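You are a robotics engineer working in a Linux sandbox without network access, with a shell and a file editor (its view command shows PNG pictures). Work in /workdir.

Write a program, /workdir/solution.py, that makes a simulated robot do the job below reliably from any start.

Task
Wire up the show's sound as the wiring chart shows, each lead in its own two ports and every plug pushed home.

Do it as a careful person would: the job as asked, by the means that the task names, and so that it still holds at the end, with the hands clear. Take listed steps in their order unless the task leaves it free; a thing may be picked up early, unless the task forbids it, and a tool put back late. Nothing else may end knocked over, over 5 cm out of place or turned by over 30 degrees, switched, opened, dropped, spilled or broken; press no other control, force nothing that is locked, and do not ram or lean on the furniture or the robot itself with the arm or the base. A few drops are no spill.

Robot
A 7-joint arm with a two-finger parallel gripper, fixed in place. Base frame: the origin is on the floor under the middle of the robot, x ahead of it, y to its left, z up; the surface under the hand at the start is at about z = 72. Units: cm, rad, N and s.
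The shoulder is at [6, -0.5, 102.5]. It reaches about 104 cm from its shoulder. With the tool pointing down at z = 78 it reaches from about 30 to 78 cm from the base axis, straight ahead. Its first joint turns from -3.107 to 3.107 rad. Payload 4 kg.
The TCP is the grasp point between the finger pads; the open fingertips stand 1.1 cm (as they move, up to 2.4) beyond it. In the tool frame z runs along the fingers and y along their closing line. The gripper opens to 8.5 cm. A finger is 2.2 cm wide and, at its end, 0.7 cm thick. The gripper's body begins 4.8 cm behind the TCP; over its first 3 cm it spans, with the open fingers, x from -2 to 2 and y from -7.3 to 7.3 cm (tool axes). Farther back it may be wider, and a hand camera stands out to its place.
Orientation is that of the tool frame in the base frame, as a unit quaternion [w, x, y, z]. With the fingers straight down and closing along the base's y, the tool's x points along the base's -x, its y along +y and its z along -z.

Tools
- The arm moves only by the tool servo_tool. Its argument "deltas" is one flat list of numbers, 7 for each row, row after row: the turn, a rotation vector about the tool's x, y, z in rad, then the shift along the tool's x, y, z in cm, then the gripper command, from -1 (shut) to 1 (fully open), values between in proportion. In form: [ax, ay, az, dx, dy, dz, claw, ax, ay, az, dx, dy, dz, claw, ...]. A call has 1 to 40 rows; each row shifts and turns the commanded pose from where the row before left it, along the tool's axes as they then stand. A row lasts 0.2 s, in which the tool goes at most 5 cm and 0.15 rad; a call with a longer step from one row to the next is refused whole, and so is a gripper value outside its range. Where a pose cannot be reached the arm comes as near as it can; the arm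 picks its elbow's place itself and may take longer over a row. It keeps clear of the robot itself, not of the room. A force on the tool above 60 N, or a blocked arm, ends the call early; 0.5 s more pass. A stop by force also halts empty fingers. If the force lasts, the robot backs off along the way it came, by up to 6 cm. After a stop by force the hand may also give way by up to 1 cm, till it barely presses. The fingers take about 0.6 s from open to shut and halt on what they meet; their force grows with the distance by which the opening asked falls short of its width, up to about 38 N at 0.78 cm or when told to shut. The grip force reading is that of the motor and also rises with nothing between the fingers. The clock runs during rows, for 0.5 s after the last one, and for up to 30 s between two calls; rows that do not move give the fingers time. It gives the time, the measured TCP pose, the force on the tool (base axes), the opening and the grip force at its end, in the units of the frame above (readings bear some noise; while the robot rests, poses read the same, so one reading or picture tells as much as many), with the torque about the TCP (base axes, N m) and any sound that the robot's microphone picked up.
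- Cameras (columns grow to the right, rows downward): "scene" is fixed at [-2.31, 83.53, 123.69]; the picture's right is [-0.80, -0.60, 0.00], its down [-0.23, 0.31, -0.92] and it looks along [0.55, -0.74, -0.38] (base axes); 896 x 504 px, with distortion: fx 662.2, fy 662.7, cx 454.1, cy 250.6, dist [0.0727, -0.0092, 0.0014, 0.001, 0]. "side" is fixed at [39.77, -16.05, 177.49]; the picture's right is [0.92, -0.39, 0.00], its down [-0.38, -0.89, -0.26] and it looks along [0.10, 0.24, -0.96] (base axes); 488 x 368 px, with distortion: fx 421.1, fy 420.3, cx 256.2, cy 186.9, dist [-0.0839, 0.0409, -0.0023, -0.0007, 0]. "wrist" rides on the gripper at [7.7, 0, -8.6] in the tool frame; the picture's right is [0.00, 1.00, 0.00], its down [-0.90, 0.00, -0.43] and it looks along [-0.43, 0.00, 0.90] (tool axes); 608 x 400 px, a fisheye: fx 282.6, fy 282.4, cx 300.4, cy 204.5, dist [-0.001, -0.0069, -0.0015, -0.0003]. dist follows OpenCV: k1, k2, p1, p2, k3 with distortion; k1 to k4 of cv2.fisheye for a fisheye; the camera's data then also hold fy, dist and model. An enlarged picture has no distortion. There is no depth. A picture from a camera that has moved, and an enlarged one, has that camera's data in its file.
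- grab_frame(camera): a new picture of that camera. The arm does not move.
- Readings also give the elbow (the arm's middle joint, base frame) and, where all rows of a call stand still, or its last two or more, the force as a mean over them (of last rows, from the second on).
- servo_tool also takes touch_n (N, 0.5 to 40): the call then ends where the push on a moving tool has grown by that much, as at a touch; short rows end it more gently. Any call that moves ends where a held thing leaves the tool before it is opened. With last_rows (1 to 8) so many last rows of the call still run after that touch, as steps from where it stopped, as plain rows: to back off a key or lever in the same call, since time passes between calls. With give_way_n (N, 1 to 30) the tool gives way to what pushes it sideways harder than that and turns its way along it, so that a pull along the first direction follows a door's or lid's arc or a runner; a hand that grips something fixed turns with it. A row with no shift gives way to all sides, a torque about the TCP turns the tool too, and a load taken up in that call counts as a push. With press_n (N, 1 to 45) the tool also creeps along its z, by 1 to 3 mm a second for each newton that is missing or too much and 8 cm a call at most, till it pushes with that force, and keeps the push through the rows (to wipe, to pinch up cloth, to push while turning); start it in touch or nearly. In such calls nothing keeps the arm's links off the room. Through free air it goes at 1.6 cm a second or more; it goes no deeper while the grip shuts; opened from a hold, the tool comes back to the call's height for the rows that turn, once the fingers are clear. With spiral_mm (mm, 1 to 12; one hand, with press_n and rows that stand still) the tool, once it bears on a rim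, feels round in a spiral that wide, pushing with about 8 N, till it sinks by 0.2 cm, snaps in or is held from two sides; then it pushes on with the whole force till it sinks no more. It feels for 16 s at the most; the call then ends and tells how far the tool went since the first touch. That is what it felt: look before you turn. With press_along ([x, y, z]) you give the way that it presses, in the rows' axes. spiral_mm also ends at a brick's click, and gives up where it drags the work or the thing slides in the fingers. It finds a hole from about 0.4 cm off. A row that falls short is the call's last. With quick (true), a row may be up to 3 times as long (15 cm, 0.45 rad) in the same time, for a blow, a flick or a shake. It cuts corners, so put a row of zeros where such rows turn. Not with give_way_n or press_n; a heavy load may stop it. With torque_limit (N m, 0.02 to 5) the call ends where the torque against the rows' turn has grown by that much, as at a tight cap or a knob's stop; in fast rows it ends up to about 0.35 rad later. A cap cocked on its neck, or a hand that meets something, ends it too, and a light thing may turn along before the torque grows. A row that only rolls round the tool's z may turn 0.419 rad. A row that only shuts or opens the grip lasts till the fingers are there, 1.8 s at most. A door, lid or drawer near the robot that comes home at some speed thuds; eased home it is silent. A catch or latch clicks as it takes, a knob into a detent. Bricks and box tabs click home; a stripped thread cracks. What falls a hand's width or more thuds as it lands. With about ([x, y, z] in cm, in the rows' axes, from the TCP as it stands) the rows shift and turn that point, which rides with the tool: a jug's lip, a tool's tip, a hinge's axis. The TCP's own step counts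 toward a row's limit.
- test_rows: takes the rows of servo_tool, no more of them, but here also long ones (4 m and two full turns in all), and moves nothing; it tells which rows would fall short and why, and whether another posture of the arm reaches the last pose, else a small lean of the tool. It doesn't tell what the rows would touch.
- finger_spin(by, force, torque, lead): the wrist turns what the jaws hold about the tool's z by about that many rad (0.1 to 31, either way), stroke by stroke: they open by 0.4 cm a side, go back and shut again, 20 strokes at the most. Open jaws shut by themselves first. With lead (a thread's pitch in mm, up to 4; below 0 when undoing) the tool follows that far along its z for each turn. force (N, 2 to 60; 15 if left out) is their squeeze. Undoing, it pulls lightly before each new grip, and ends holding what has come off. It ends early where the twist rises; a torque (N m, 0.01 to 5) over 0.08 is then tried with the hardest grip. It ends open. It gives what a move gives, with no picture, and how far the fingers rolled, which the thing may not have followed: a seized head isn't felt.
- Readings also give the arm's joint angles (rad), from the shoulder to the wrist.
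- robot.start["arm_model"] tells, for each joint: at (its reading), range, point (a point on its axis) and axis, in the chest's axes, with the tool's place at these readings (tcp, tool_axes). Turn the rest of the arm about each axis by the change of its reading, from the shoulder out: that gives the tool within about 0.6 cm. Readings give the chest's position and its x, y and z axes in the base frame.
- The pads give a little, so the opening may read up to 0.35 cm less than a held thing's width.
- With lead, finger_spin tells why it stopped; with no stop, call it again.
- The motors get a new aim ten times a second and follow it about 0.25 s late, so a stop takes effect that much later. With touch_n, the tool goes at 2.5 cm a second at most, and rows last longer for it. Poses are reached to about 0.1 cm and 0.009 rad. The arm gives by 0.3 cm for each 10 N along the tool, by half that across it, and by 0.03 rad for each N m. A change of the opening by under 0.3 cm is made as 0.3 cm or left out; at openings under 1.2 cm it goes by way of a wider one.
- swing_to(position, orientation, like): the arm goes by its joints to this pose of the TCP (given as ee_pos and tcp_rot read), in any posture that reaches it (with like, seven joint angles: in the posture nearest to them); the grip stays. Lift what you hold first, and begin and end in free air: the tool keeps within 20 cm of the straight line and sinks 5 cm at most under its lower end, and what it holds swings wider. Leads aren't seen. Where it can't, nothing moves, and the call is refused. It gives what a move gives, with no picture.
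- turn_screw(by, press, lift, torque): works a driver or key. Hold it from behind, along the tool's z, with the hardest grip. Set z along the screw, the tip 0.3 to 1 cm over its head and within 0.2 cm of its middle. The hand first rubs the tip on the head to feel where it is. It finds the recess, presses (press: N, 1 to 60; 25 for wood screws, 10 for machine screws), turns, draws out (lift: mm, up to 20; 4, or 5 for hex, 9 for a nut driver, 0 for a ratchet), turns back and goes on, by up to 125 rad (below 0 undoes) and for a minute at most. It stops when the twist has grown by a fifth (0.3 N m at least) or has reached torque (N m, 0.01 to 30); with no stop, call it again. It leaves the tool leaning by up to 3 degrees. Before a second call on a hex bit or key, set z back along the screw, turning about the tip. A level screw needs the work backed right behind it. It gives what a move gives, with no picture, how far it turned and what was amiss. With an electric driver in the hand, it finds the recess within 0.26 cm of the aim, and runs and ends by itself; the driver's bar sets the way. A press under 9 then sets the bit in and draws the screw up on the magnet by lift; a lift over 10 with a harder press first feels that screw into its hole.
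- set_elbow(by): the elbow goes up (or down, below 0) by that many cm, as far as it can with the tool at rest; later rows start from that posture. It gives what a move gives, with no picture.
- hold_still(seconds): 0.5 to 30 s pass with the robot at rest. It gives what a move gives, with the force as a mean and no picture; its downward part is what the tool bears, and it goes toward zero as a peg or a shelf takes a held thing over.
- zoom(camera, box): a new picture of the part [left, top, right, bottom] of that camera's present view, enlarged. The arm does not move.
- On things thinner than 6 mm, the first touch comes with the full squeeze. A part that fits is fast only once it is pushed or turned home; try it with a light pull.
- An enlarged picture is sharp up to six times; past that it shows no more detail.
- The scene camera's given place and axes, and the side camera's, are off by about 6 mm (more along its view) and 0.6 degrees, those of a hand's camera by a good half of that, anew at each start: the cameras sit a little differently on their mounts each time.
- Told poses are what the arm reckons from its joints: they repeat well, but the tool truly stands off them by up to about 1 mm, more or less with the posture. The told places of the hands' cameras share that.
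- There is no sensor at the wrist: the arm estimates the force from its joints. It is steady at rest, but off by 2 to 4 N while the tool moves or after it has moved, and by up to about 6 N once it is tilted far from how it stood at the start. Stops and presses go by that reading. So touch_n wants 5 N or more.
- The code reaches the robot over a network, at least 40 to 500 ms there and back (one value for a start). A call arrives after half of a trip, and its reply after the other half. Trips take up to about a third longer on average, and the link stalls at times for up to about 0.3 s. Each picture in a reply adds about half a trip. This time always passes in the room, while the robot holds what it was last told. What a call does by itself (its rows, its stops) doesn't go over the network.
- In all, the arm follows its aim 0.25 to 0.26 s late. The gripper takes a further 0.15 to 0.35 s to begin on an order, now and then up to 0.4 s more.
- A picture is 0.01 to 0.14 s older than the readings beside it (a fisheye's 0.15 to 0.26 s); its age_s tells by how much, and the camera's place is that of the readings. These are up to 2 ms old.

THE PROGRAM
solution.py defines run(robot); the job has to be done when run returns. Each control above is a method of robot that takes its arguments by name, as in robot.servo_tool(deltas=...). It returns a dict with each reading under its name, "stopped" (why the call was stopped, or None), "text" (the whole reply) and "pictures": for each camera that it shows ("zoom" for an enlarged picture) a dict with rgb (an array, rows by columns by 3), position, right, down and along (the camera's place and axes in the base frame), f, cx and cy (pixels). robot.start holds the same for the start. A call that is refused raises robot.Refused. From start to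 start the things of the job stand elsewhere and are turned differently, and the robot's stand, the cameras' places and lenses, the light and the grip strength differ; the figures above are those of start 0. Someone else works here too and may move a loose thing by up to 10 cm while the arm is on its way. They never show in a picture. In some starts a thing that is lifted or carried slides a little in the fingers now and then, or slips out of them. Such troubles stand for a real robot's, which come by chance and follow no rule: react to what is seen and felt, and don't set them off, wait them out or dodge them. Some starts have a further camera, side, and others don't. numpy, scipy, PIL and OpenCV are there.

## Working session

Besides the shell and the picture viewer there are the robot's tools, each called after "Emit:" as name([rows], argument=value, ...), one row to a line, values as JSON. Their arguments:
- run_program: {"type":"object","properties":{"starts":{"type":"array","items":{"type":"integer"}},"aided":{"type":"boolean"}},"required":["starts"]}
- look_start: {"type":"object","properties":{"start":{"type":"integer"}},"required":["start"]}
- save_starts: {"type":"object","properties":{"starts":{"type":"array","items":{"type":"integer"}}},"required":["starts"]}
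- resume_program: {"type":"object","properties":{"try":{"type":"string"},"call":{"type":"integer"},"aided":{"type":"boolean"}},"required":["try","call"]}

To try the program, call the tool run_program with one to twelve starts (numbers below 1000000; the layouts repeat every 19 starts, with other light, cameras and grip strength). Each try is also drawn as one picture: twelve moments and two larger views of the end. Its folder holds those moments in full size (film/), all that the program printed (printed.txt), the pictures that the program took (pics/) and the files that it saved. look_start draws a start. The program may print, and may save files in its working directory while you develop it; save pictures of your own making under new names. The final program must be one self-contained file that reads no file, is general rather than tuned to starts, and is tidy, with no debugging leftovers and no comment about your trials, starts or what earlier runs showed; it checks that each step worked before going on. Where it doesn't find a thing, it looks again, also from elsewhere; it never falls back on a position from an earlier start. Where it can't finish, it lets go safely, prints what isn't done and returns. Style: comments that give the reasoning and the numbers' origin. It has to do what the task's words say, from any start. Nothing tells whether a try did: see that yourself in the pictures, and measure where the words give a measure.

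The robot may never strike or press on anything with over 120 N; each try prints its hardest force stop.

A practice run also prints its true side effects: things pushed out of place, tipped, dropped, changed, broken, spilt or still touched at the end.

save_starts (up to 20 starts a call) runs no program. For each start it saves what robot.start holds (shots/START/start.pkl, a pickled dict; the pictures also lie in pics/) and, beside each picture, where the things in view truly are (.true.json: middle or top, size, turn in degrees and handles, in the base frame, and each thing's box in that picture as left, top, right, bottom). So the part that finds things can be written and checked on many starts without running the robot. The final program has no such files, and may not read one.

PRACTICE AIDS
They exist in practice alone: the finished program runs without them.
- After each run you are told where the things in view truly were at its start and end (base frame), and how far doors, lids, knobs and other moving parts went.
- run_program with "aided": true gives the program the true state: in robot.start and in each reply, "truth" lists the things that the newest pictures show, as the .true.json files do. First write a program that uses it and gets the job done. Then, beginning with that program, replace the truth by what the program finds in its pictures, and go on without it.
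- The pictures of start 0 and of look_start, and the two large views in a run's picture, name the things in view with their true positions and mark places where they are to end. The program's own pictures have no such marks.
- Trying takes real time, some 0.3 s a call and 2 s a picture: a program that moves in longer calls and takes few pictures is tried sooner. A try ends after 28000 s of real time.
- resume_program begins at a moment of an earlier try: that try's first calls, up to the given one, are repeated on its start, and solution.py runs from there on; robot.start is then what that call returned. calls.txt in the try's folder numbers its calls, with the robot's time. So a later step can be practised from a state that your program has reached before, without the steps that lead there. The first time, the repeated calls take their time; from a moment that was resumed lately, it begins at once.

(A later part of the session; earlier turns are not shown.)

View /workdir/dev/m1.png

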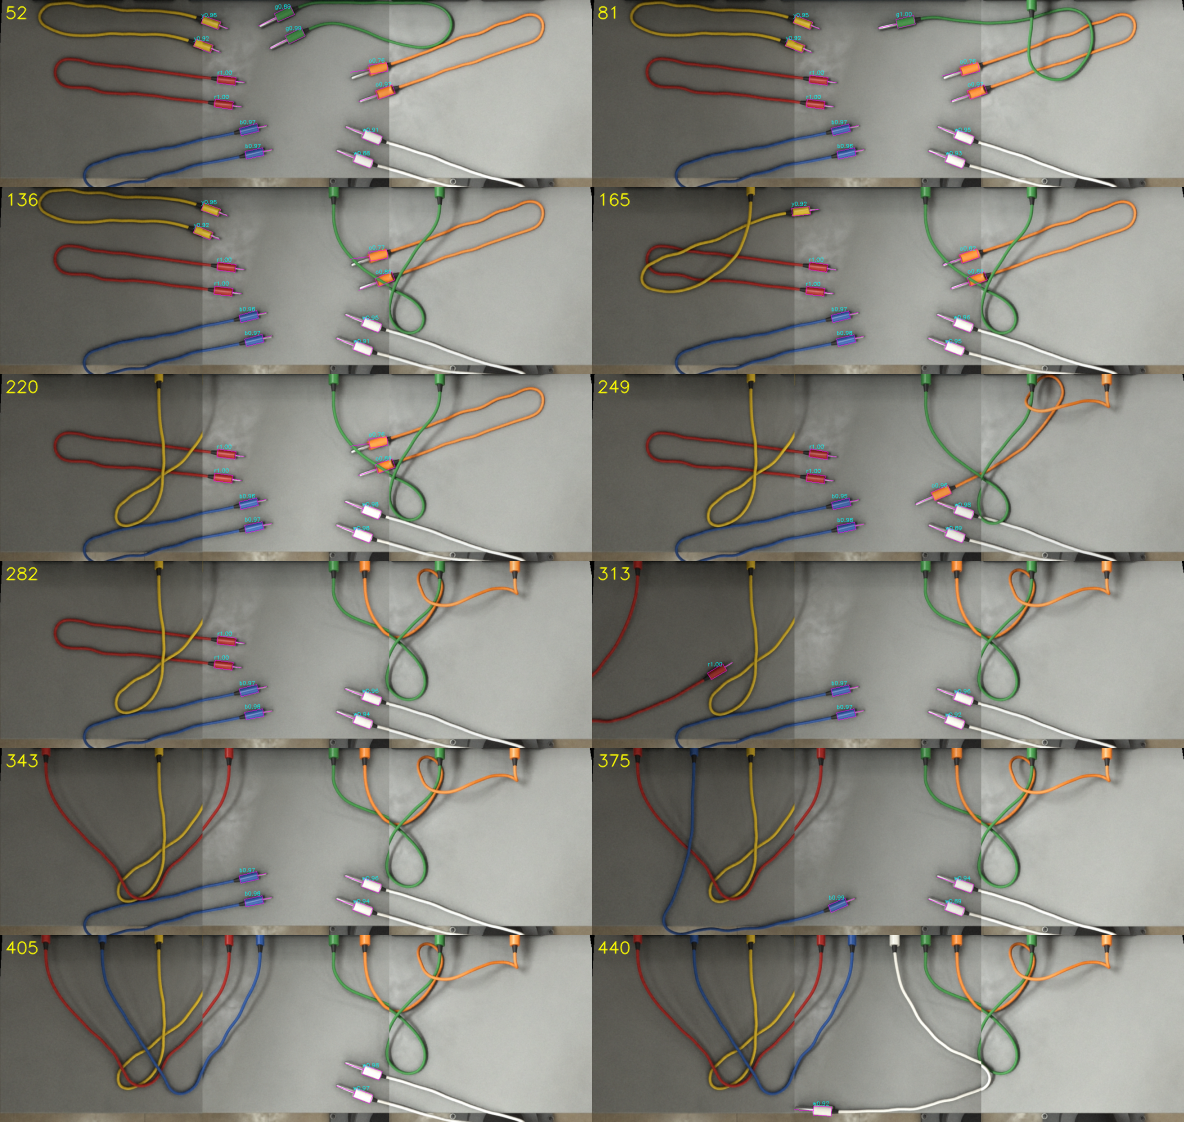

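```bash
cd /workdir; ls dev dev/src runs; wc -l dev/src/*.py; cat dev/build.sh; cat dev/src/a_core.py
```

```text
dev:
base.py
build.sh
debug.py
handview.py
lay.py
lg.py
m1.png
m2.png
m3.png
mont.py
off1.py
off2.py
pr.sh
rect.py
rings.py
rough.pkl
rough.py
show.py
sol.py
src
src_v1
strip.py
sum.sh
t0.py
t1.py
t2.py
t3.py
t4.py

dev/src:
a_core.py
b_survey.py
d_leads.py
e_plan.py
f_work.py

runs:
002_start1
003_start0
004_start0
005_start0
006_start0
007_start0
008_start0
009_start0
010_start0
011_start0
012_start0
012_start1
012_start10
012_start11
012_start2
012_start3
012_start4
012_start5
012_start6
012_start7
012_start8
012_start9
013_start0
013_start1
013_start2
013_start3
013_start4
013_start5
014_start0
014_start1
014_start11
014_start2
014_start3
014_start9
015_start104
015_start28
015_start47
015_start66
015_start85
015_start9
  351 dev/src/a_core.py
  241 dev/src/b_survey.py
  167 dev/src/d_leads.py
  246 dev/src/e_plan.py
  259 dev/src/f_work.py
 1264 total
#!/bin/bash
# build.sh [test-file]  -> solution.py with harness ; build.sh final -> clean
cd /workdir
if [ "$1" = final ]; then cat dev/src/*.py > solution.py; else cat dev/src/*.py $@ dev/debug.py > solution.py; fi
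cat dev/src/*.py > dev/sol.py
python3 -m py_compile solution.py && wc -l solution.py
"""Patch the six leads between the sound boxes as the wiring chart shows.

The hand camera finds the row of ports and, from the same pictures, its own true place on
the hand.  Each plug is then looked for on the table, taken by its barrel, measured in the
fingers, felt into its port and pushed until it is home.  A plug that can't be taken where
it lies is first moved into the open.  At the end every port is looked at again.

Lengths are in cm, angles in rad.  Once the ports are found, all places are in the "desk
frame": the box fronts are the plane x = 0, x points into them, y runs to the left along
them and z = 0 is the table top.  A pose of the hand is (x, y, z, yaw, tilt, roll): the
middle of the shut fingertips, the heading of the hand's camera side, how far the fingers
point ahead of straight down, and the roll about the heading.
"""
import itertools

import cv2
import numpy as np
from scipy import ndimage, optimize, sparse
from scipy.sparse import csgraph
from scipy.spatial.transform import Rotation

rad = np.radians

TABLE_Z = 72.0      # the task's figure for the table top, base frame
TIP = 2.4           # the task's figure: shut fingertips beyond the TCP
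FULL_OPEN = 8.5
STILL = 3           # rows of rest (0.2 s each) that let the arm settle for a picture

# The equipment, as measured in enlarged pictures.  The ports' places along the row only
# tell which ring is which; each port is measured anew.
PORT_PATTERN = {
    "HOST OUT": 36.0, "GUEST OUT": 28.0, "STOVE OUT": 20.0,
    "MIXER IN 1": 11.8, "MIXER IN 2": 7.4, "MIXER IN 3": 3.0,
    "MIXER A": -3.0, "MIXER B": -7.4, "MIXER MON": -11.8,
    "RECORDER A": -20.3, "RECORDER B": -25.1, "SPEAKER IN": -35.7,
}
PORT_Z = 4.0        # ports above the table
RING_R = 0.87       # the grey ring round each port

# The two sizes of plug: the barrel's radius, and the pin's radius and length.  The mini
# plugs belong in the six ports on the left, whose holes are the narrow ones.  Behind each
# barrel a black sleeve leads to the cord.
MINI, JACK = (0.6, 0.175, 1.4), (0.7, 0.32, 3.0)
BARREL, SLEEVE, CORD_R = 2.8, 1.0, 0.225
CORD_LENGTH = 48.0
STRIP = 28.0        # depth of the table before the boxes


class Trouble(Exception):
    """A step did not work; the text says what was seen or felt."""


# ---------------------------------------------------------------------------- geometry

def wrap(angle):
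    return (angle + np.pi) % (2 * np.pi) - np.pi


def unit(v):
    return v / np.linalg.norm(v, axis=-1, keepdims=True)


def heading(yaw):
    return np.stack([np.cos(yaw), np.sin(yaw), np.zeros_like(yaw)], -1)


def flat(places, z=0.0):
    """Points at height z from places on the table that are given as x + iy."""
    return np.stack([places.real, places.imag, np.full(places.shape, z)], -1)


def tool_axes(pose):
    """The tool's x, y, z as columns, for one pose or an array of them."""
    angles = np.asarray(pose, float)[..., [3, 5, 4]] * [1, 1, -1]
    return Rotation.from_euler("ZXY", angles).as_matrix() * [1, -1, -1]


def pose_from(tip, axes, near_yaw):
    yaw, roll, pitch = Rotation.from_matrix(axes * [1, -1, -1]).as_euler("ZXY")
    return np.r_[tip, near_yaw + wrap(yaw - near_yaw), -pitch, roll]


def shifted(pose, shift):
    return np.r_[pose[:3] + shift, pose[3:]]


def grid(*values):
    """Every combination of the values, one to a row."""
    return np.array(list(itertools.product(*values)), float)


class Frame:
    """A level frame, given by its origin and its yaw in the base frame."""

    def __init__(self, x=0.0, y=0.0, yaw=0.0):
        self.origin = np.array([x, y, TABLE_Z])
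        self.yaw = yaw
        self.axes = Rotation.from_euler("z", yaw).as_matrix()

    def from_base(self, points):
        return (np.asarray(points) - self.origin) @ self.axes

    def to_base(self, points):
        return np.asarray(points) @ self.axes.T + self.origin


class View:
    """A picture with its camera placed in a frame.

    mount corrects the told place: a rotation vector and a shift, in the camera's own axes.
    """

    def __init__(self, picture, frame, mount=np.zeros(6)):
        self.picture = picture
        self.rgb = picture["rgb"]
        told = np.column_stack([picture[k] for k in ("right", "down", "along")])
        self.position = frame.from_base(picture["position"] + told @ mount[3:])
        self.axes = frame.axes.T @ told @ Rotation.from_rotvec(mount[:3]).as_matrix()
        self.f = np.array([picture["f"], picture.get("fy", picture["f"])])
        self.centre = np.array([picture["cx"], picture["cy"]])

    def project(self, points):
        return self.pixels((points - self.position) @ self.axes)

    def pixels(self, local):
        """Pixels of points that are given in the camera's own axes."""
        xy, depth = local[..., :2], local[..., 2:]
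        model, k = self.picture.get("model"), self.picture.get("dist")
        if model == "fisheye":
            r = np.linalg.norm(xy, axis=-1, keepdims=True) + 1e-9
            t = np.arctan2(r, depth)
            xy = xy / r * t * np.polyval(np.r_[k[::-1], 1], t * t)
        else:
            xy = xy / np.maximum(depth, 1e-3)
            if model == "radial":       # the tangential terms are under a pixel
                r2 = np.minimum((xy * xy).sum(-1, keepdims=True), 2.0)
                xy = xy * np.polyval([k[4], k[1], k[0], 1], r2)
        return xy * self.f + self.centre

    def rays(self, pixels):
        """Unit rays through pixels of an enlarged (so undistorted) picture."""
        xy = (np.asarray(pixels) - self.centre) / self.f
        return unit(xy @ self.axes[:, :2].T + self.axes[:, 2])

    def on_plane(self, pixels, axis, level):
        """Where those rays meet the plane on which that coordinate has that level."""
        rays = self.rays(pixels)
        return self.position + rays * ((level - self.position[axis]) / rays[..., axis, None])

    def sample(self, points):
        """The colours at a 2-D array of points, and which of them lie in the picture."""
        px = self.project(points).astype(np.float32)
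        seen = ((px > 0) & (px < np.array(self.rgb.shape[1::-1]) - 1)).all(-1)
        seen &= unit(points - self.position) @ self.axes[:, 2] > 0.5
        colours = cv2.remap(self.rgb, px[..., 0], px[..., 1], cv2.INTER_LINEAR,
                            borderMode=cv2.BORDER_REPLICATE)
        return colours.astype(np.float32), seen


# ------------------------------------------------------------------------------ the arm

class Arm:
    """The robot's controls, with poses in a frame of our choice."""

    def __init__(self, robot):
        self.robot = robot
        self.reply = start = robot.start
        self.frame = Frame()
        self.mount = np.zeros(6)
        self.opening = FULL_OPEN
        model = start["arm_model"]
        joints = np.array(model["point"]) @ np.array(start["chest axes"]) + start["chest position"]
        self.shoulder = joints[1]
        self.upper_arm = np.linalg.norm(joints[3] - joints[1])
        self.forearm = np.linalg.norm(joints[5] - joints[3])
        self.wrist_to_tip = np.linalg.norm(joints[5] - start["ee_pos"]) + TIP
        # With the elbow up, the yaw is the sum of the first and the last joint.  Counting
        # it on from there, without wrapping, keeps every turn inside that joint's range.
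        self.aim = np.zeros(6)
        self.aim[3] = self.azimuth(self.frame.from_base(start["ee_pos"])) + start["joint angles"][6]
        self.aim = self.measured()
        self.lens = View(start["pictures"]["wrist"], self.frame)
        axes = tool_axes(self.aim)
        self.told_camera = ((self.lens.position - self.aim[:3]) @ axes, axes.T @ self.lens.axes)

    def measured(self):
        w, x, y, z = self.reply["tcp_rot"]
        axes = self.frame.axes.T @ Rotation.from_quat([x, y, z, w]).as_matrix()
        tip = self.frame.from_base(self.reply["ee_pos"]) + TIP * axes[:, 2]
        return pose_from(tip, axes, self.aim[3])

    def force(self):
        return np.array(self.reply.get("mean force", self.reply["wrist_force"])) @ self.frame.axes

    def use_frame(self, frame):
        self.aim[:3] = frame.from_base(self.frame.to_base(self.aim[:3]))
        self.aim[3] += self.frame.yaw - frame.yaw
        self.frame = frame

    def camera_in_tool(self):
        """The hand camera's place (from the fingertips) and axes, in the tool's axes."""
        place, axes = self.told_camera
        turn = Rotation.from_rotvec(self.mount[:3]).as_matrix()
        return place + axes @ self.mount[3:], axes @ turn

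    # Reach.

    def azimuth(self, points):
        """The heading from the shoulder to the points; it doesn't jump anywhere in front."""
        d = self.frame.to_base(points) - self.shoulder
        return np.arctan2(d[..., 1], d[..., 0]) - self.frame.yaw

    def unwound(self, poses):
        """The same poses, with yaws that put the last joint inside its range."""
        poses = np.array(poses, float)
        azimuth = self.azimuth(poses[..., :3] - self.wrist_to_tip * tool_axes(poses)[..., 2])
        poses[..., 3] = azimuth + wrap(poses[..., 3] - azimuth)
        return poses

    def strain(self, poses):
        """How hard poses are on the arm, elbow up: 0 is easy, from 1 on they are shunned.

        Joint 4 lets the wrist be 24.4 to 73.5 cm from the shoulder, joint 6 bends 2.04 rad
        and joint 7 turns 3.05 rad.  Near those ends the arm swings its elbow far out.
        """
        axes = tool_axes(poses)
        wrist = poses[..., :3] - self.wrist_to_tip * axes[..., 2]
        line = wrist - self.frame.from_base(self.shoulder)
        span = np.linalg.norm(line, axis=-1)
        corner = (self.forearm ** 2 + span ** 2 - self.upper_arm ** 2) / (2 * self.forearm * span)
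        slope = np.arcsin(line[..., 2] / span) - np.arccos(np.clip(corner, -1, 1))
        azimuth = self.azimuth(wrist)
        forearm = heading(azimuth) * np.cos(slope)[..., None]
        forearm[..., 2] = np.sin(slope)
        bend = np.arccos(np.clip((forearm * axes[..., 2]).sum(-1), -1, 1))
        twist = np.abs(wrap(poses[..., 3] - azimuth))
        over_base = np.linalg.norm(line[..., :2], axis=-1)
        return np.max([(32 - span) / 6.5, (span - 66) / 6, (bend - 1.6) / 0.3, (twist - 2.0) / 0.95,
                       (22 - over_base) / 10, np.zeros_like(span)], axis=0)

    # Moving.

    def call(self, name, **arguments):
        self.reply = getattr(self.robot, name)(**arguments)
        return self.reply

    def rows(self, poses, step, turn=0.14):
        """Rows from the present aim through the poses, each with the pose it ends at."""
        rows, last = [], self.aim
        for goal in poses:
            start, change = last, goal - last
            angle = np.linalg.norm(change[3:])
            plain_roll = not np.any(np.abs(np.r_[start[4:], goal[4:], change[:3]]) > 1e-6)
            count = max((np.linalg.norm(change[:3]) + TIP * np.linalg.norm(change[4:])) / step,
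                        angle * (1 + abs(np.sin(goal[5]))) ** 0.5 / (0.4 if plain_roll else turn))
            for share in np.linspace(0, 1, int(count) + 2)[1:]:
                pose = start + share * change
                a, b = tool_axes(last), tool_axes(pose)
                shift = (pose[:3] - TIP * b[:, 2] - last[:3] + TIP * a[:, 2]) @ a
                rows.append((np.r_[Rotation.from_matrix(a.T @ b).as_rotvec(), shift], pose))
                last = pose
        return rows

    def deltas(self, steps):
        claw = 2 * self.opening / FULL_OPEN - 1
        return [float(v) for step in steps for v in (*step, claw)]

    def can(self, *poses):
        """Whether the arm, from its present posture, can follow this way."""
        for step, turn in ((4.0, 0.14), (8.0, 0.3), (20.0, 0.7)):
            rows = self.rows(poses, step, turn)
            if len(rows) <= 40:
                break
        try:
            reply = self.robot.test_rows(deltas=self.deltas(r for r, _ in rows))
        except self.robot.Refused:
            return False
        return "fall short" not in reply["text"]

    def move(self, *poses, step=4.0, rest=0, **options):
        """Go through the poses, step cm to a row, then stand for rest rows.

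        Gives False if the arm was stopped or fell short.
        """
        rows = self.rows(poses, step) + [(np.zeros(6), poses[-1])] * rest
        for i in range(0, len(rows), 40):
            part = rows[i:i + 40]
            reply = self.call("servo_tool", deltas=self.deltas(r for r, _ in part), **options)
            self.aim = part[-1][1]
            if reply["stopped"] or "out of reach" in reply["text"]:
                self.aim = self.measured()
                return False
        return True

    def arrive(self, *poses, step=4.0):
        """Move, and come to rest exactly at the last pose, which has to be in free air.

        Rows count from the robot's own aim, and that shifts when the hand bears on
        something.  A miss beyond the task's 0.1 cm and 0.009 rad is such a shift.
        """
        if not self.move(*poses, step=step, rest=STILL):
            return False
        miss = np.abs(self.measured() - self.aim)
        if miss[:3].max() < 0.12 and miss[3:].max() < 0.011:
            return True
        self.aim = self.measured()
        return self.move(poses[-1], rest=STILL)

    def grip(self, opening):
        """Drive the fingers to this opening; gives the opening that they reached."""
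        self.opening = opening
        return self.call("servo_tool", deltas=self.deltas([np.zeros(6)]))["opening"]

    def swing(self, pose):
        """Go to the pose by the joints, into the plain posture with the elbow up."""
        pose = self.unwound(pose)
        axes = self.frame.axes @ tool_axes(pose)
        azimuth = self.azimuth(pose[:3])
        like = [azimuth + self.frame.yaw, 0.4, 0.0, 1.7, 0.0, 1.0, pose[3] - azimuth]
        self.call("swing_to", position=(self.frame.to_base(pose[:3]) - TIP * axes[:, 2]).tolist(),
                  orientation=np.roll(Rotation.from_matrix(axes).as_quat(), 1).tolist(),
                  like=[float(q) for q in like])
        self.aim = pose
        self.aim = self.measured()

    def is_plain(self):
        """Whether the elbow is about up and the wrist not turned over, as strain assumes."""
        q = self.reply["joint angles"]
        return q[1] > -0.45 and abs(q[2]) < 0.7 and abs(q[4]) < 1.3

    # Looking.

    def pixels_from(self, poses, points):
        """Where the points would lie in the hand camera's picture: poses by points by 2."""
        place, camera_axes = self.camera_in_tool()
        local = (points - poses[:, None, :3]) @ tool_axes(poses)
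        return self.lens.pixels((local - place) @ camera_axes)

    def look(self, points):
        """An enlarged picture from the hand camera, just wide enough for the points.

        The picture is a quarter of a second old, so the move before it has to end with
        STILL rows of rest.
        """
        px = self.pixels_from(self.measured()[None], np.asarray(points, float))[0]
        size = np.array(self.lens.rgb.shape[1::-1])
        low = np.clip(px.min(0), 1, size - 42)
        high = np.clip(px.max(0), low + 40, size - 1)
        picture = self.robot.zoom(camera="wrist", box=np.r_[low, high].tolist())["pictures"]["zoom"]
        return View(picture, self.frame, self.mount)
```

```bash
cd /workdir; cat dev/src/b_survey.py
```

```text
# -------------------------------------------------------------------- finding the ports

def guess_rows(views):
    """Rough frames for the row of boxes from wide pictures, the likeliest first.

    Seen from above, the row is a dark bar, 78 cm long, beside a brighter strip of table
    with thin coloured lines on it.
    """
    ticks = np.arange(-100, 100, 0.5)
    x, y = np.meshgrid(ticks + 20, ticks, indexing="ij")
    shades, coloured = [], []
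    for view in views:
        rgb, seen = view.sample(np.dstack([x, y, np.full_like(x, PORT_Z)]))
        shades.append((np.log(rgb.mean(2) + 8) * seen, seen))
        rgb, seen = view.sample(np.dstack([x, y, np.full_like(x, 0.3)]))
        tint = (rgb + 10) / (rgb + 10).mean(2, keepdims=True)
        around = cv2.medianBlur(np.clip(tint * 80, 0, 255).astype(np.uint8), 11) / 80
        thin = (np.linalg.norm(tint - around, axis=2) > 0.25) & seen
        coloured.append(cv2.dilate(thin.astype(np.uint8), np.ones((3, 3))))
    leads = np.sum(coloured, 0) >= 2        # on the table top, two views agree

    def strip(image, depth, length, ahead):
        return np.roll(cv2.blur(image, (2 * length, 2 * depth)), -2 * ahead, 0)

    guesses = []
    for yaw in rad(np.arange(-180, 180, 3)):
        turn = cv2.getRotationMatrix2D((200, 200), -np.degrees(yaw), 1)

        def turned(image):
            return cv2.warpAffine(image.astype(np.float32), turn, (400, 400))

        contrast = 0
        for shade, seen in shades:
            shade, seen = turned(shade), turned(seen)
            bar, table = strip(seen, 6, 78, 3), strip(seen, 10, 78, -9)
            step = strip(shade, 10, 78, -9) / (table + 1e-3) - strip(shade, 6, 78, 3) / (bar + 1e-3)
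            contrast = contrast + np.minimum(bar, table) * np.clip(step, -1, 0.9)
        score = np.maximum(contrast, 0) * np.maximum(strip(turned(leads), 24, 76, -13), 0)
        i, j = np.unravel_index(score.argmax(), score.shape)
        column, row = cv2.invertAffineTransform(turn) @ [j, i, 1]
        # The boxes' shadow makes the bar begin about 3 cm early.
        front = np.array([row / 2 - 80, column / 2 - 100, 0]) + 3 * heading(yaw)
        guesses.append((score[i, j], Frame(front[0], front[1], yaw)))
    frames = []
    for _, frame in sorted(guesses, key=lambda guess: -guess[0]):
        faces_robot = frame.from_base(np.zeros(3))[0] < -30
        if faces_robot and all(abs(wrap(frame.yaw - other.yaw)) > 0.35 for other in frames):
            frames.append(frame)
    return frames[:4]


def ellipse_points(ellipse, scale):
    """48 points round an OpenCV ellipse that is enlarged by scale (one value or 48)."""
    centre, (a, b), angle = ellipse
    t = np.linspace(0, 2 * np.pi, 48, endpoint=False)
    z = (a * np.cos(t) + 1j * b * np.sin(t)) / 2 * scale * np.exp(1j * rad(angle))
    return np.stack([z.real, z.imag], -1) + centre


def find_rings(view):
    """Outlines (48 pixels each) of evenly bright rings with a dark middle on a dark ground."""
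    grey = cv2.GaussianBlur(view.rgb.min(2).astype(np.float32), (0, 0), 0.8)

    def shades(ellipse, scales):
        px = np.stack([ellipse_points(ellipse, s) for s in scales])
        return ndimage.map_coordinates(grey, [px[..., 1], px[..., 0]], order=1, mode="nearest")

    rings = []
    for level in 16 * 1.17 ** np.arange(16):    # the light varies, so try many levels
        contours, _ = cv2.findContours((grey > level).astype(np.uint8), cv2.RETR_LIST,
                                       cv2.CHAIN_APPROX_NONE)
        for contour in contours:
            if not 30 < len(contour) < 900:
                continue
            ellipse = cv2.fitEllipse(contour)
            centre, (a, b), _ = ellipse
            if not (a > 6 and b < 5 * a and abs(cv2.contourArea(contour) / (np.pi * a * b / 4) - 1) < 0.04):
                continue
            if any(np.linalg.norm(ring.mean(0) - centre) < b / 2 for ring in rings):
                continue
            band = shades(ellipse, (0.68, 0.8))
            bright, ground = np.median(band), np.median(shades(ellipse, [1.25]))
            if (bright < 1.3 * ground or shades(ellipse, [0.08]).mean() > 0.75 * bright
                    or band.std() > 0.25 * (bright - ground)):
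                continue
            # The outline is where the shade falls most steeply on the way out.
            scales = np.linspace(0.7, 1.3, 25)
            fall = np.maximum(-np.diff(shades(ellipse, scales), axis=0), 0) ** 2
            edge = ((scales[1:] + scales[:-1]) / 2) @ fall / (fall.sum(0) + 1e-9)
            rings.append(ellipse_points(cv2.fitEllipse(ellipse_points(ellipse, edge).astype(np.float32)), 1))
    return rings


class Survey:
    """Gathers the rings seen from several places and works out the ports from them."""

    def __init__(self, arm):
        self.arm = arm
        self.sightings = []     # (picture, pixel of a ring's middle)
        self.pattern = np.array(list(PORT_PATTERN.values()))

    def add(self, view):
        for ring in find_rings(view):
            # A port's ring has the right size if it is taken to be at the ports' height;
            # the letters O on the boxes are smaller.
            middle = view.on_plane(ring.mean(0), 2, PORT_Z)
            rays = view.rays(ring)
            radius = np.linalg.norm(rays - rays.mean(0), axis=1).max() * np.linalg.norm(middle - view.position)
            if abs(radius / RING_R - 1) < 0.15:
                self.sightings.append((view.picture, ring.mean(0)))

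    def places(self):
        frame, mount = self.arm.frame, self.arm.mount
        return np.array([View(picture, frame, mount).on_plane(px, 2, PORT_Z)
                         for picture, px in self.sightings]).reshape(-1, 3)

    def match(self):
        """Lay the pattern of ports on the rings, and move the arm's frame onto it."""
        places = self.places() @ [1, 1j, 0]
        best = (0, None)
        for a, b in itertools.combinations(places, 2):
            for p, q in itertools.combinations(self.pattern, 2):
                if p - q < 8 or abs(abs(a - b) - (p - q)) > 0.8:
                    continue
                left, right = (a, b) if a.imag > b.imag else (b, a)
                along = (left - right) / abs(a - b)
                miss = np.abs(places[:, None] - (left + (self.pattern - p) * along))
                score = np.maximum(1 - (miss.min(0) / 1.5) ** 2, 0).sum()
                if score > best[0]:
                    best = (score, miss)
        if best[0] < 4.5:       # three evenly spaced ports occur twice in the row
            return False
        near = best[1].min(1) < 1.5
        along, origin = np.polyfit(self.pattern[best[1].argmin(1)[near]], places[near], 1)
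        x, y, _ = self.arm.frame.to_base([origin.real, origin.imag, 0])
        self.arm.use_frame(Frame(x, y, self.arm.frame.yaw + np.angle(along / 1j)))
        return True

    def named(self):
        """The sightings that lie on a port, with that port's number."""
        miss = np.abs((self.places() @ [1, 1j, 0])[:, None] - 1j * self.pattern)
        return [(*seen, m.argmin()) for seen, m in zip(self.sightings, miss) if m.min() < 1.5]

    def adjust(self):
        """Fit the camera's mount, the row and each port to all sightings together."""
        arm, named = self.arm, self.named()
        views = [View(picture, arm.frame) for picture, _, _ in named]
        axes = np.array([view.axes for view in views])
        places = np.array([view.position for view in views])
        rays = np.array([view.rays(px) @ view.axes for view, (_, px, _) in zip(views, named)])
        number = [n for _, _, n in named]

        def ports(v):
            return np.column_stack([v[6] + v[7] * v[9:], v[9:], np.full(12, v[8])])

        def misses(v):
            true_rays = np.einsum("nij,nj->ni", axes, Rotation.from_rotvec(v[:3]).apply(rays))
            return np.cross(true_rays, ports(v)[number] - places - axes @ v[3:6])

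        def residuals(v):
            # Each term is divided by its spread: 1 mm for the arm, and the task's
            # 0.35 degrees and 3.5 mm for the mount.
            return np.r_[misses(v).ravel() / 0.1, v[:3] / rad(0.35), v[3:6] / 0.35,
                         (v[8] - PORT_Z) / 0.05, (v[9:] - self.pattern) / 1.0]

        fit = optimize.least_squares(residuals, np.r_[np.zeros(8), PORT_Z, self.pattern],
                                     loss="soft_l1", f_scale=1.5).x
        found = arm.frame.to_base(ports(fit))
        x, y, _ = arm.frame.to_base([fit[6], 0, 0])
        arm.mount = fit[:6]
        arm.use_frame(Frame(x, y, arm.frame.yaw - np.arctan(fit[7])))
        self.miss = np.linalg.norm(misses(fit), axis=1)
        return dict(zip(PORT_PATTERN, arm.frame.from_base(found)))


def viewing_pose(arm, points, eye, yaw=0.0, tilt=rad(10)):
    """A pose that puts the hand camera near eye and shows the points, clear of the fingers.

    yaw and tilt are wishes.
    """
    wishes = grid((0, -4, 4, 8), (0, -6, 6, -14, 14), (0, 3, 7), rad(np.arange(-165, 166, 15)),
                  rad([-15, 0, 10, 20]), rad([-30, -15, 0, 15, 30]))
    poses = wishes + np.r_[eye, yaw, 0, 0]
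    poses[:, :3] -= tool_axes(poses) @ arm.camera_in_tool()[0]
    px = arm.pixels_from(poses, np.asarray(points, float))
    # The fingers begin at row 232 of the picture; its corners are dark.
    outside = np.maximum(np.abs(px - [304, 118]) - [220, 112], 0).sum(-1).max(-1)
    strain = arm.strain(poses)
    cost = (outside / 10 + np.linalg.norm(wishes[:, :3], axis=1) / 6 + 4 * strain + 100 * (strain > 0.8)
            + np.abs(wishes[:, 3]) + 2 * np.abs(poses[:, 4] - tilt) + 2 * np.abs(poses[:, 5]))
    return arm.unwound(poses[cost.argmin()])


def go_high(arm, pose):
    """Go to a pose well above the boxes, and arrive with the elbow up."""
    if not (arm.can(pose) and arm.move(pose, rest=STILL) and arm.is_plain()):
        arm.swing(pose)
        arm.move(pose, rest=STILL)


def front_patch(y, half_width):
    """The corners of a piece of the box fronts, from the table to above the ports."""
    return grid([0], (y - half_width, y + half_width), (0, 8))


def find_ports(arm):
    """Find the row of boxes, set the arm's frame on it and give each port's place."""
    views = [View(arm.robot.start["pictures"][name], arm.frame) for name in ("scene", "wrist")]
    # Should no guess be right, look all round at the arm's middle reach.
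    all_round = [Frame(*(55 * heading(yaw))[:2], yaw) for yaw in rad([0, -45, 45, -90, 90])]
    for frame in guess_rows(views) + all_round:
        arm.use_frame(frame)
        survey = Survey(arm)
        for y in (0, -12, 12):
            # High enough to clear the chart, whose top is 32 cm over the table.
            patch = grid((-6, 6), (y - 16, y + 16), [PORT_Z])
            go_high(arm, viewing_pose(arm, patch, (-24, y, 40), arm.azimuth(np.array([-24, y, 0])) + 1.5))
            survey.add(arm.look(patch))
            if survey.match():
                break
        else:
            continue
        break
    else:
        raise Trouble("the row of ports was not found")

    # Three passes with the hand turned and tilted differently part the mount's errors
    # from the ports' places.  The eye sees the fronts at about 45 degrees.
    stations = [25, 0, -25]
    for twist, tilt in ((rad(100), 0), (0, rad(20)), (rad(-100), 0)):
        for y in stations:
            patch, eye = front_patch(y, 14), np.array([-20, 0.9 * y, 32])
            go_high(arm, viewing_pose(arm, patch, eye, arm.azimuth(eye) + twist, tilt))
            survey.add(arm.look(patch))
        stations.reverse()
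    survey.match()
    survey.adjust()
    arm.survey = survey
    return survey.adjust()
```

```bash
cd /workdir; cat dev/src/d_leads.py
```

```text
# -------------------------------------------------------------------- finding the leads

# Hues in degrees, once the table is made grey; white has none.
HUES = {"red": 0, "orange": 25, "yellow": 49, "green": 125, "blue": 218}
COLOURS = [*HUES, "white"]


class Plug:
    """A plug on the table: the middle of its barrel and the heading of its pin."""

    def __init__(self, colour, size, middle, yaw, score):
        self.colour, self.size, self.middle, self.yaw, self.score = colour, size, middle, yaw, score

    def at(self, ahead):
        return self.middle + np.multiply.outer(ahead, heading(self.yaw))


def colour_layers(rgb, table):
    """For each colour of lead but white, how much each pixel looks like it, from 0 to 1."""
    hue, saturation, value = cv2.split(cv2.cvtColor((rgb + 4) / (table + 4), cv2.COLOR_RGB2HSV))
    nearest = np.abs(wrap(rad(hue[..., None] - list(HUES.values())))).argmin(-1)
    vivid = np.clip((saturation - 0.25) / 0.2, 0, 1) * (value > 0.25)
    return {colour: vivid * (nearest == i) for i, colour in enumerate(HUES)}


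def table_layers(rgb, seen):
    """The same for a picture of the table, with layers for white and black."""
    table = np.median(rgb[seen], axis=0)
    layers = colour_layers(rgb, table)
    # White and black are told against the table near by, which has glare and shadows.
    grey = rgb.mean(2)
    coarse = cv2.resize(grey, None, fx=0.25, fy=0.25, interpolation=cv2.INTER_AREA)
    ground = cv2.resize(ndimage.percentile_filter(coarse, 60, size=15), grey.shape[::-1]) + 1.0
    neutral = rgb / table * table.mean()
    room = np.maximum(np.minimum(1.75 * ground, 245) - ground, 20)      # glare leaves less
    layers["white"] = np.clip((neutral.min(2) - ground) / room * 3 - 1, 0, 1) * (sum(layers.values()) < 0.3)
    layers["black"] = np.clip((0.7 - neutral.max(2) / ground) / 0.2, 0, 1)
    return layers


class TopView:
    """The table as seen from straight above, and what lies on it.

    It is pieced together from tiles: a view, and the two corners of the part that it shows.
    """

    CELL = 0.07
    LEVEL = 0.6     # the height of the plugs' axes: there the picture is true to place

    def __init__(self, tiles, sizes, plugged):
        corners = np.array([corner for _, *pair in tiles for corner in pair])
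        self.low, high = corners.min(0), corners.max(0)
        x, y = np.meshgrid(*[np.arange(a, b, self.CELL) for a, b in zip(self.low, high)], indexing="ij")
        self.points = np.dstack([x, y, np.full_like(x, self.LEVEL)])
        self.layers = {colour: np.zeros(x.shape, np.float32) for colour in (*COLOURS, "black")}
        slant = np.full(x.shape, np.inf)
        for view, (_, right), (_, left) in tiles:
            part = np.s_[:, slice(*np.searchsorted(y[0], (right, left)))]
            rgb, seen = view.sample(self.points[part])
            # Plugs that are in their ports hang in front of the table in the picture.
            hidden = np.zeros(x.shape, np.uint8)
            for port in plugged:
                outline = view.project(port + grid((0, -BARREL - SLEEVE), (-0.9, 0.9), (-0.7, 0.7)))
                outline = self.cells(view.on_plane(outline, 2, self.LEVEL))[:, ::-1]
                cv2.fillConvexPoly(hidden, cv2.convexHull(outline.astype(np.int32)), 1)
            offset = np.where(seen & (hidden[part] == 0), np.abs(y[part] - (left + right) / 2), np.inf)
            better = offset < slant[part]
            slant[part][better] = offset[better]
            for colour, layer in table_layers(cv2.GaussianBlur(rgb, (0, 0), 0.7), seen).items():
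                self.layers[colour][part][better] = layer[better]
        self.seen = np.isfinite(slant)
        self.dark = self.layers.pop("black")
        self.filled = np.minimum(sum(self.layers.values()), 1)
        self.plugs = [plug for colour, size in sizes.items() for plug in self.find_plugs(colour, size)]

    def cells(self, points):
        return (points[..., :2] - self.low) / self.CELL

    def read(self, layer, points):
        return ndimage.map_coordinates(layer, np.moveaxis(self.cells(points), -1, 0), order=1, output=float)

    def find_plugs(self, colour, size):
        """Plugs of one colour: a barrel of that colour with the black sleeve at one end."""
        own = self.layers[colour]
        # Another lead may lie over a plug, so its colour counts neither for nor against.
        other = self.filled - own - (self.layers["white"] if colour != "white" else 0)
        barrel = 2 * own - 1 + other
        sleeve = 2 * self.dark - 1 + other
        depth = cv2.distanceTransform((own > 0.5).astype(np.uint8), cv2.DIST_L2, 3) * self.CELL
        starts = self.points[::3, ::3][depth[::3, ::3] > 0.33]

        def score(places, r=size[0]):
            def mean(layer, ahead, aside):
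                spots = (places[:, :2] @ [1, 1j])[:, None] + np.exp(1j * places[:, 2:]) * (grid(ahead, aside) @ [1, 1j])
                return self.read(layer, flat(spots)).mean(1)

            along = np.linspace(-1.25, 1.25, 7)
            return (mean(barrel, along, (0.13 - r, -0.25, 0, 0.25, r - 0.13))
                    - 0.5 * mean(own, along[1:-1], (-r - 0.12, r + 0.12))
                    - 0.3 * mean(own, (-1.6, 1.6), (-0.42, 0.42))
                    + 0.5 * mean(sleeve, (-1.75, -1.95, -2.15), (-0.14, 0, 0.14))) / 1.5

        plugs = []
        places = np.array([(x, y, yaw) for x, y, _ in starts for yaw in rad(np.arange(0, 360, 12))]).reshape(-1, 3)
        scores = score(places)
        while len(scores) and scores.max() > 0.25:
            best = places[scores.argmax()]
            for reach in (0.16, 0.08, 0.04):
                near = best + grid(*[(-1, -0.5, 0, 0.5, 1)] * 3) * [reach, reach, reach * 0.8]
                fits = score(near)
                best = near[fits > fits.max() - 0.003].mean(0)
            plug = Plug(colour, size, np.r_[best[:2], size[0]], best[2], fits.max())
            if plug.score > 0.52 and -STRIP < plug.middle[0] < -0.55:
                plugs.append(plug)
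            gap = np.linalg.norm(places[:, None, :2] - plug.at(np.linspace(-1.2, 1.2, 7))[:, :2], axis=2)
            scores[gap.min(1) < 0.8] = 0
        return plugs

    def trace(self, plug):
        """The cord from a plug on, as far as it can be followed: a point every 0.5 cm."""
        own = self.layers[plug.colour]
        # Going on under another lead costs little, over the bare table much.
        gain = cv2.GaussianBlur(1.5 * own + 0.45 * (self.filled - own), (0, 0), 0.15 / self.CELL) - 0.5
        paths = np.array([[plug.at(-BARREL / 2 - SLEEVE) @ [1, 1j, 0]]])
        yaws, totals = np.array([plug.yaw + np.pi]), np.zeros(1)
        turns = rad(np.arange(-24, 25, 4))      # a cord bends no tighter than 1.2 cm
        best = (0, paths[0])
        for _ in range(int(2 * CORD_LENGTH)):
            yaws = (yaws[:, None] + turns).ravel()
            ends = np.repeat(paths[:, -1], len(turns)) + 0.5 * np.exp(1j * yaws)
            gains = np.where(self.read(self.seen, flat(ends)) > 0.5, self.read(gain, flat(ends)), -0.5)
            totals = (totals[:, None] - 2 * turns ** 2).ravel() + gains
            keep = np.argsort(-totals)[:150]
            paths = np.column_stack([paths[keep // len(turns)], ends[keep]])
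            yaws, totals = yaws[keep], totals[keep]
            if totals[0] > best[0]:
                best = (totals[0], paths[0])
            elif totals[0] < best[0] - 1.5:
                break
        return flat(best[1], CORD_R)

    def draw(self, layer, points, width, value):
        """Set layer to value along a line through the points."""
        cells = np.round(16 * self.cells(points)[:, ::-1]).astype(np.int32)
        cv2.polylines(layer, [cells], False, value, max(1, round(width / self.CELL)), shift=4)

    def heights(self, target=None):
        """How high the leads lie at each cell, without the target plug."""
        own = self.layers[target.colour].copy() if target else 0
        rest = self.filled - own
        if target:
            self.draw(own, target.at(np.array([-1.6, 1.2])), 2 * target.size[0] + 0.6, 0)
            pin = target.at(np.array([1.4, 1.4 + target.size[2]]))
            self.draw(own, pin, 1.1, 0)
            if target.colour != "white":    # a bare pin glints like the white lead
                glint = self.layers["white"].copy()
                self.draw(glint, pin, 1.1, 0)
                rest = rest - self.layers["white"] + glint
        heights = ((own + rest > 0.5) * 2 * CORD_R).astype(np.float32)
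        for plug in self.plugs:
            if plug is not target:
                r, pin_r, pin = plug.size
                self.draw(heights, plug.at(np.array([-2.2, 1.4 + pin - pin_r])), max(2 * pin_r, 0.5), r + 0.35)
                self.draw(heights, plug.at(np.array([-1.1, 1.1])), 2 * r, 2 * r)
        return heights
```

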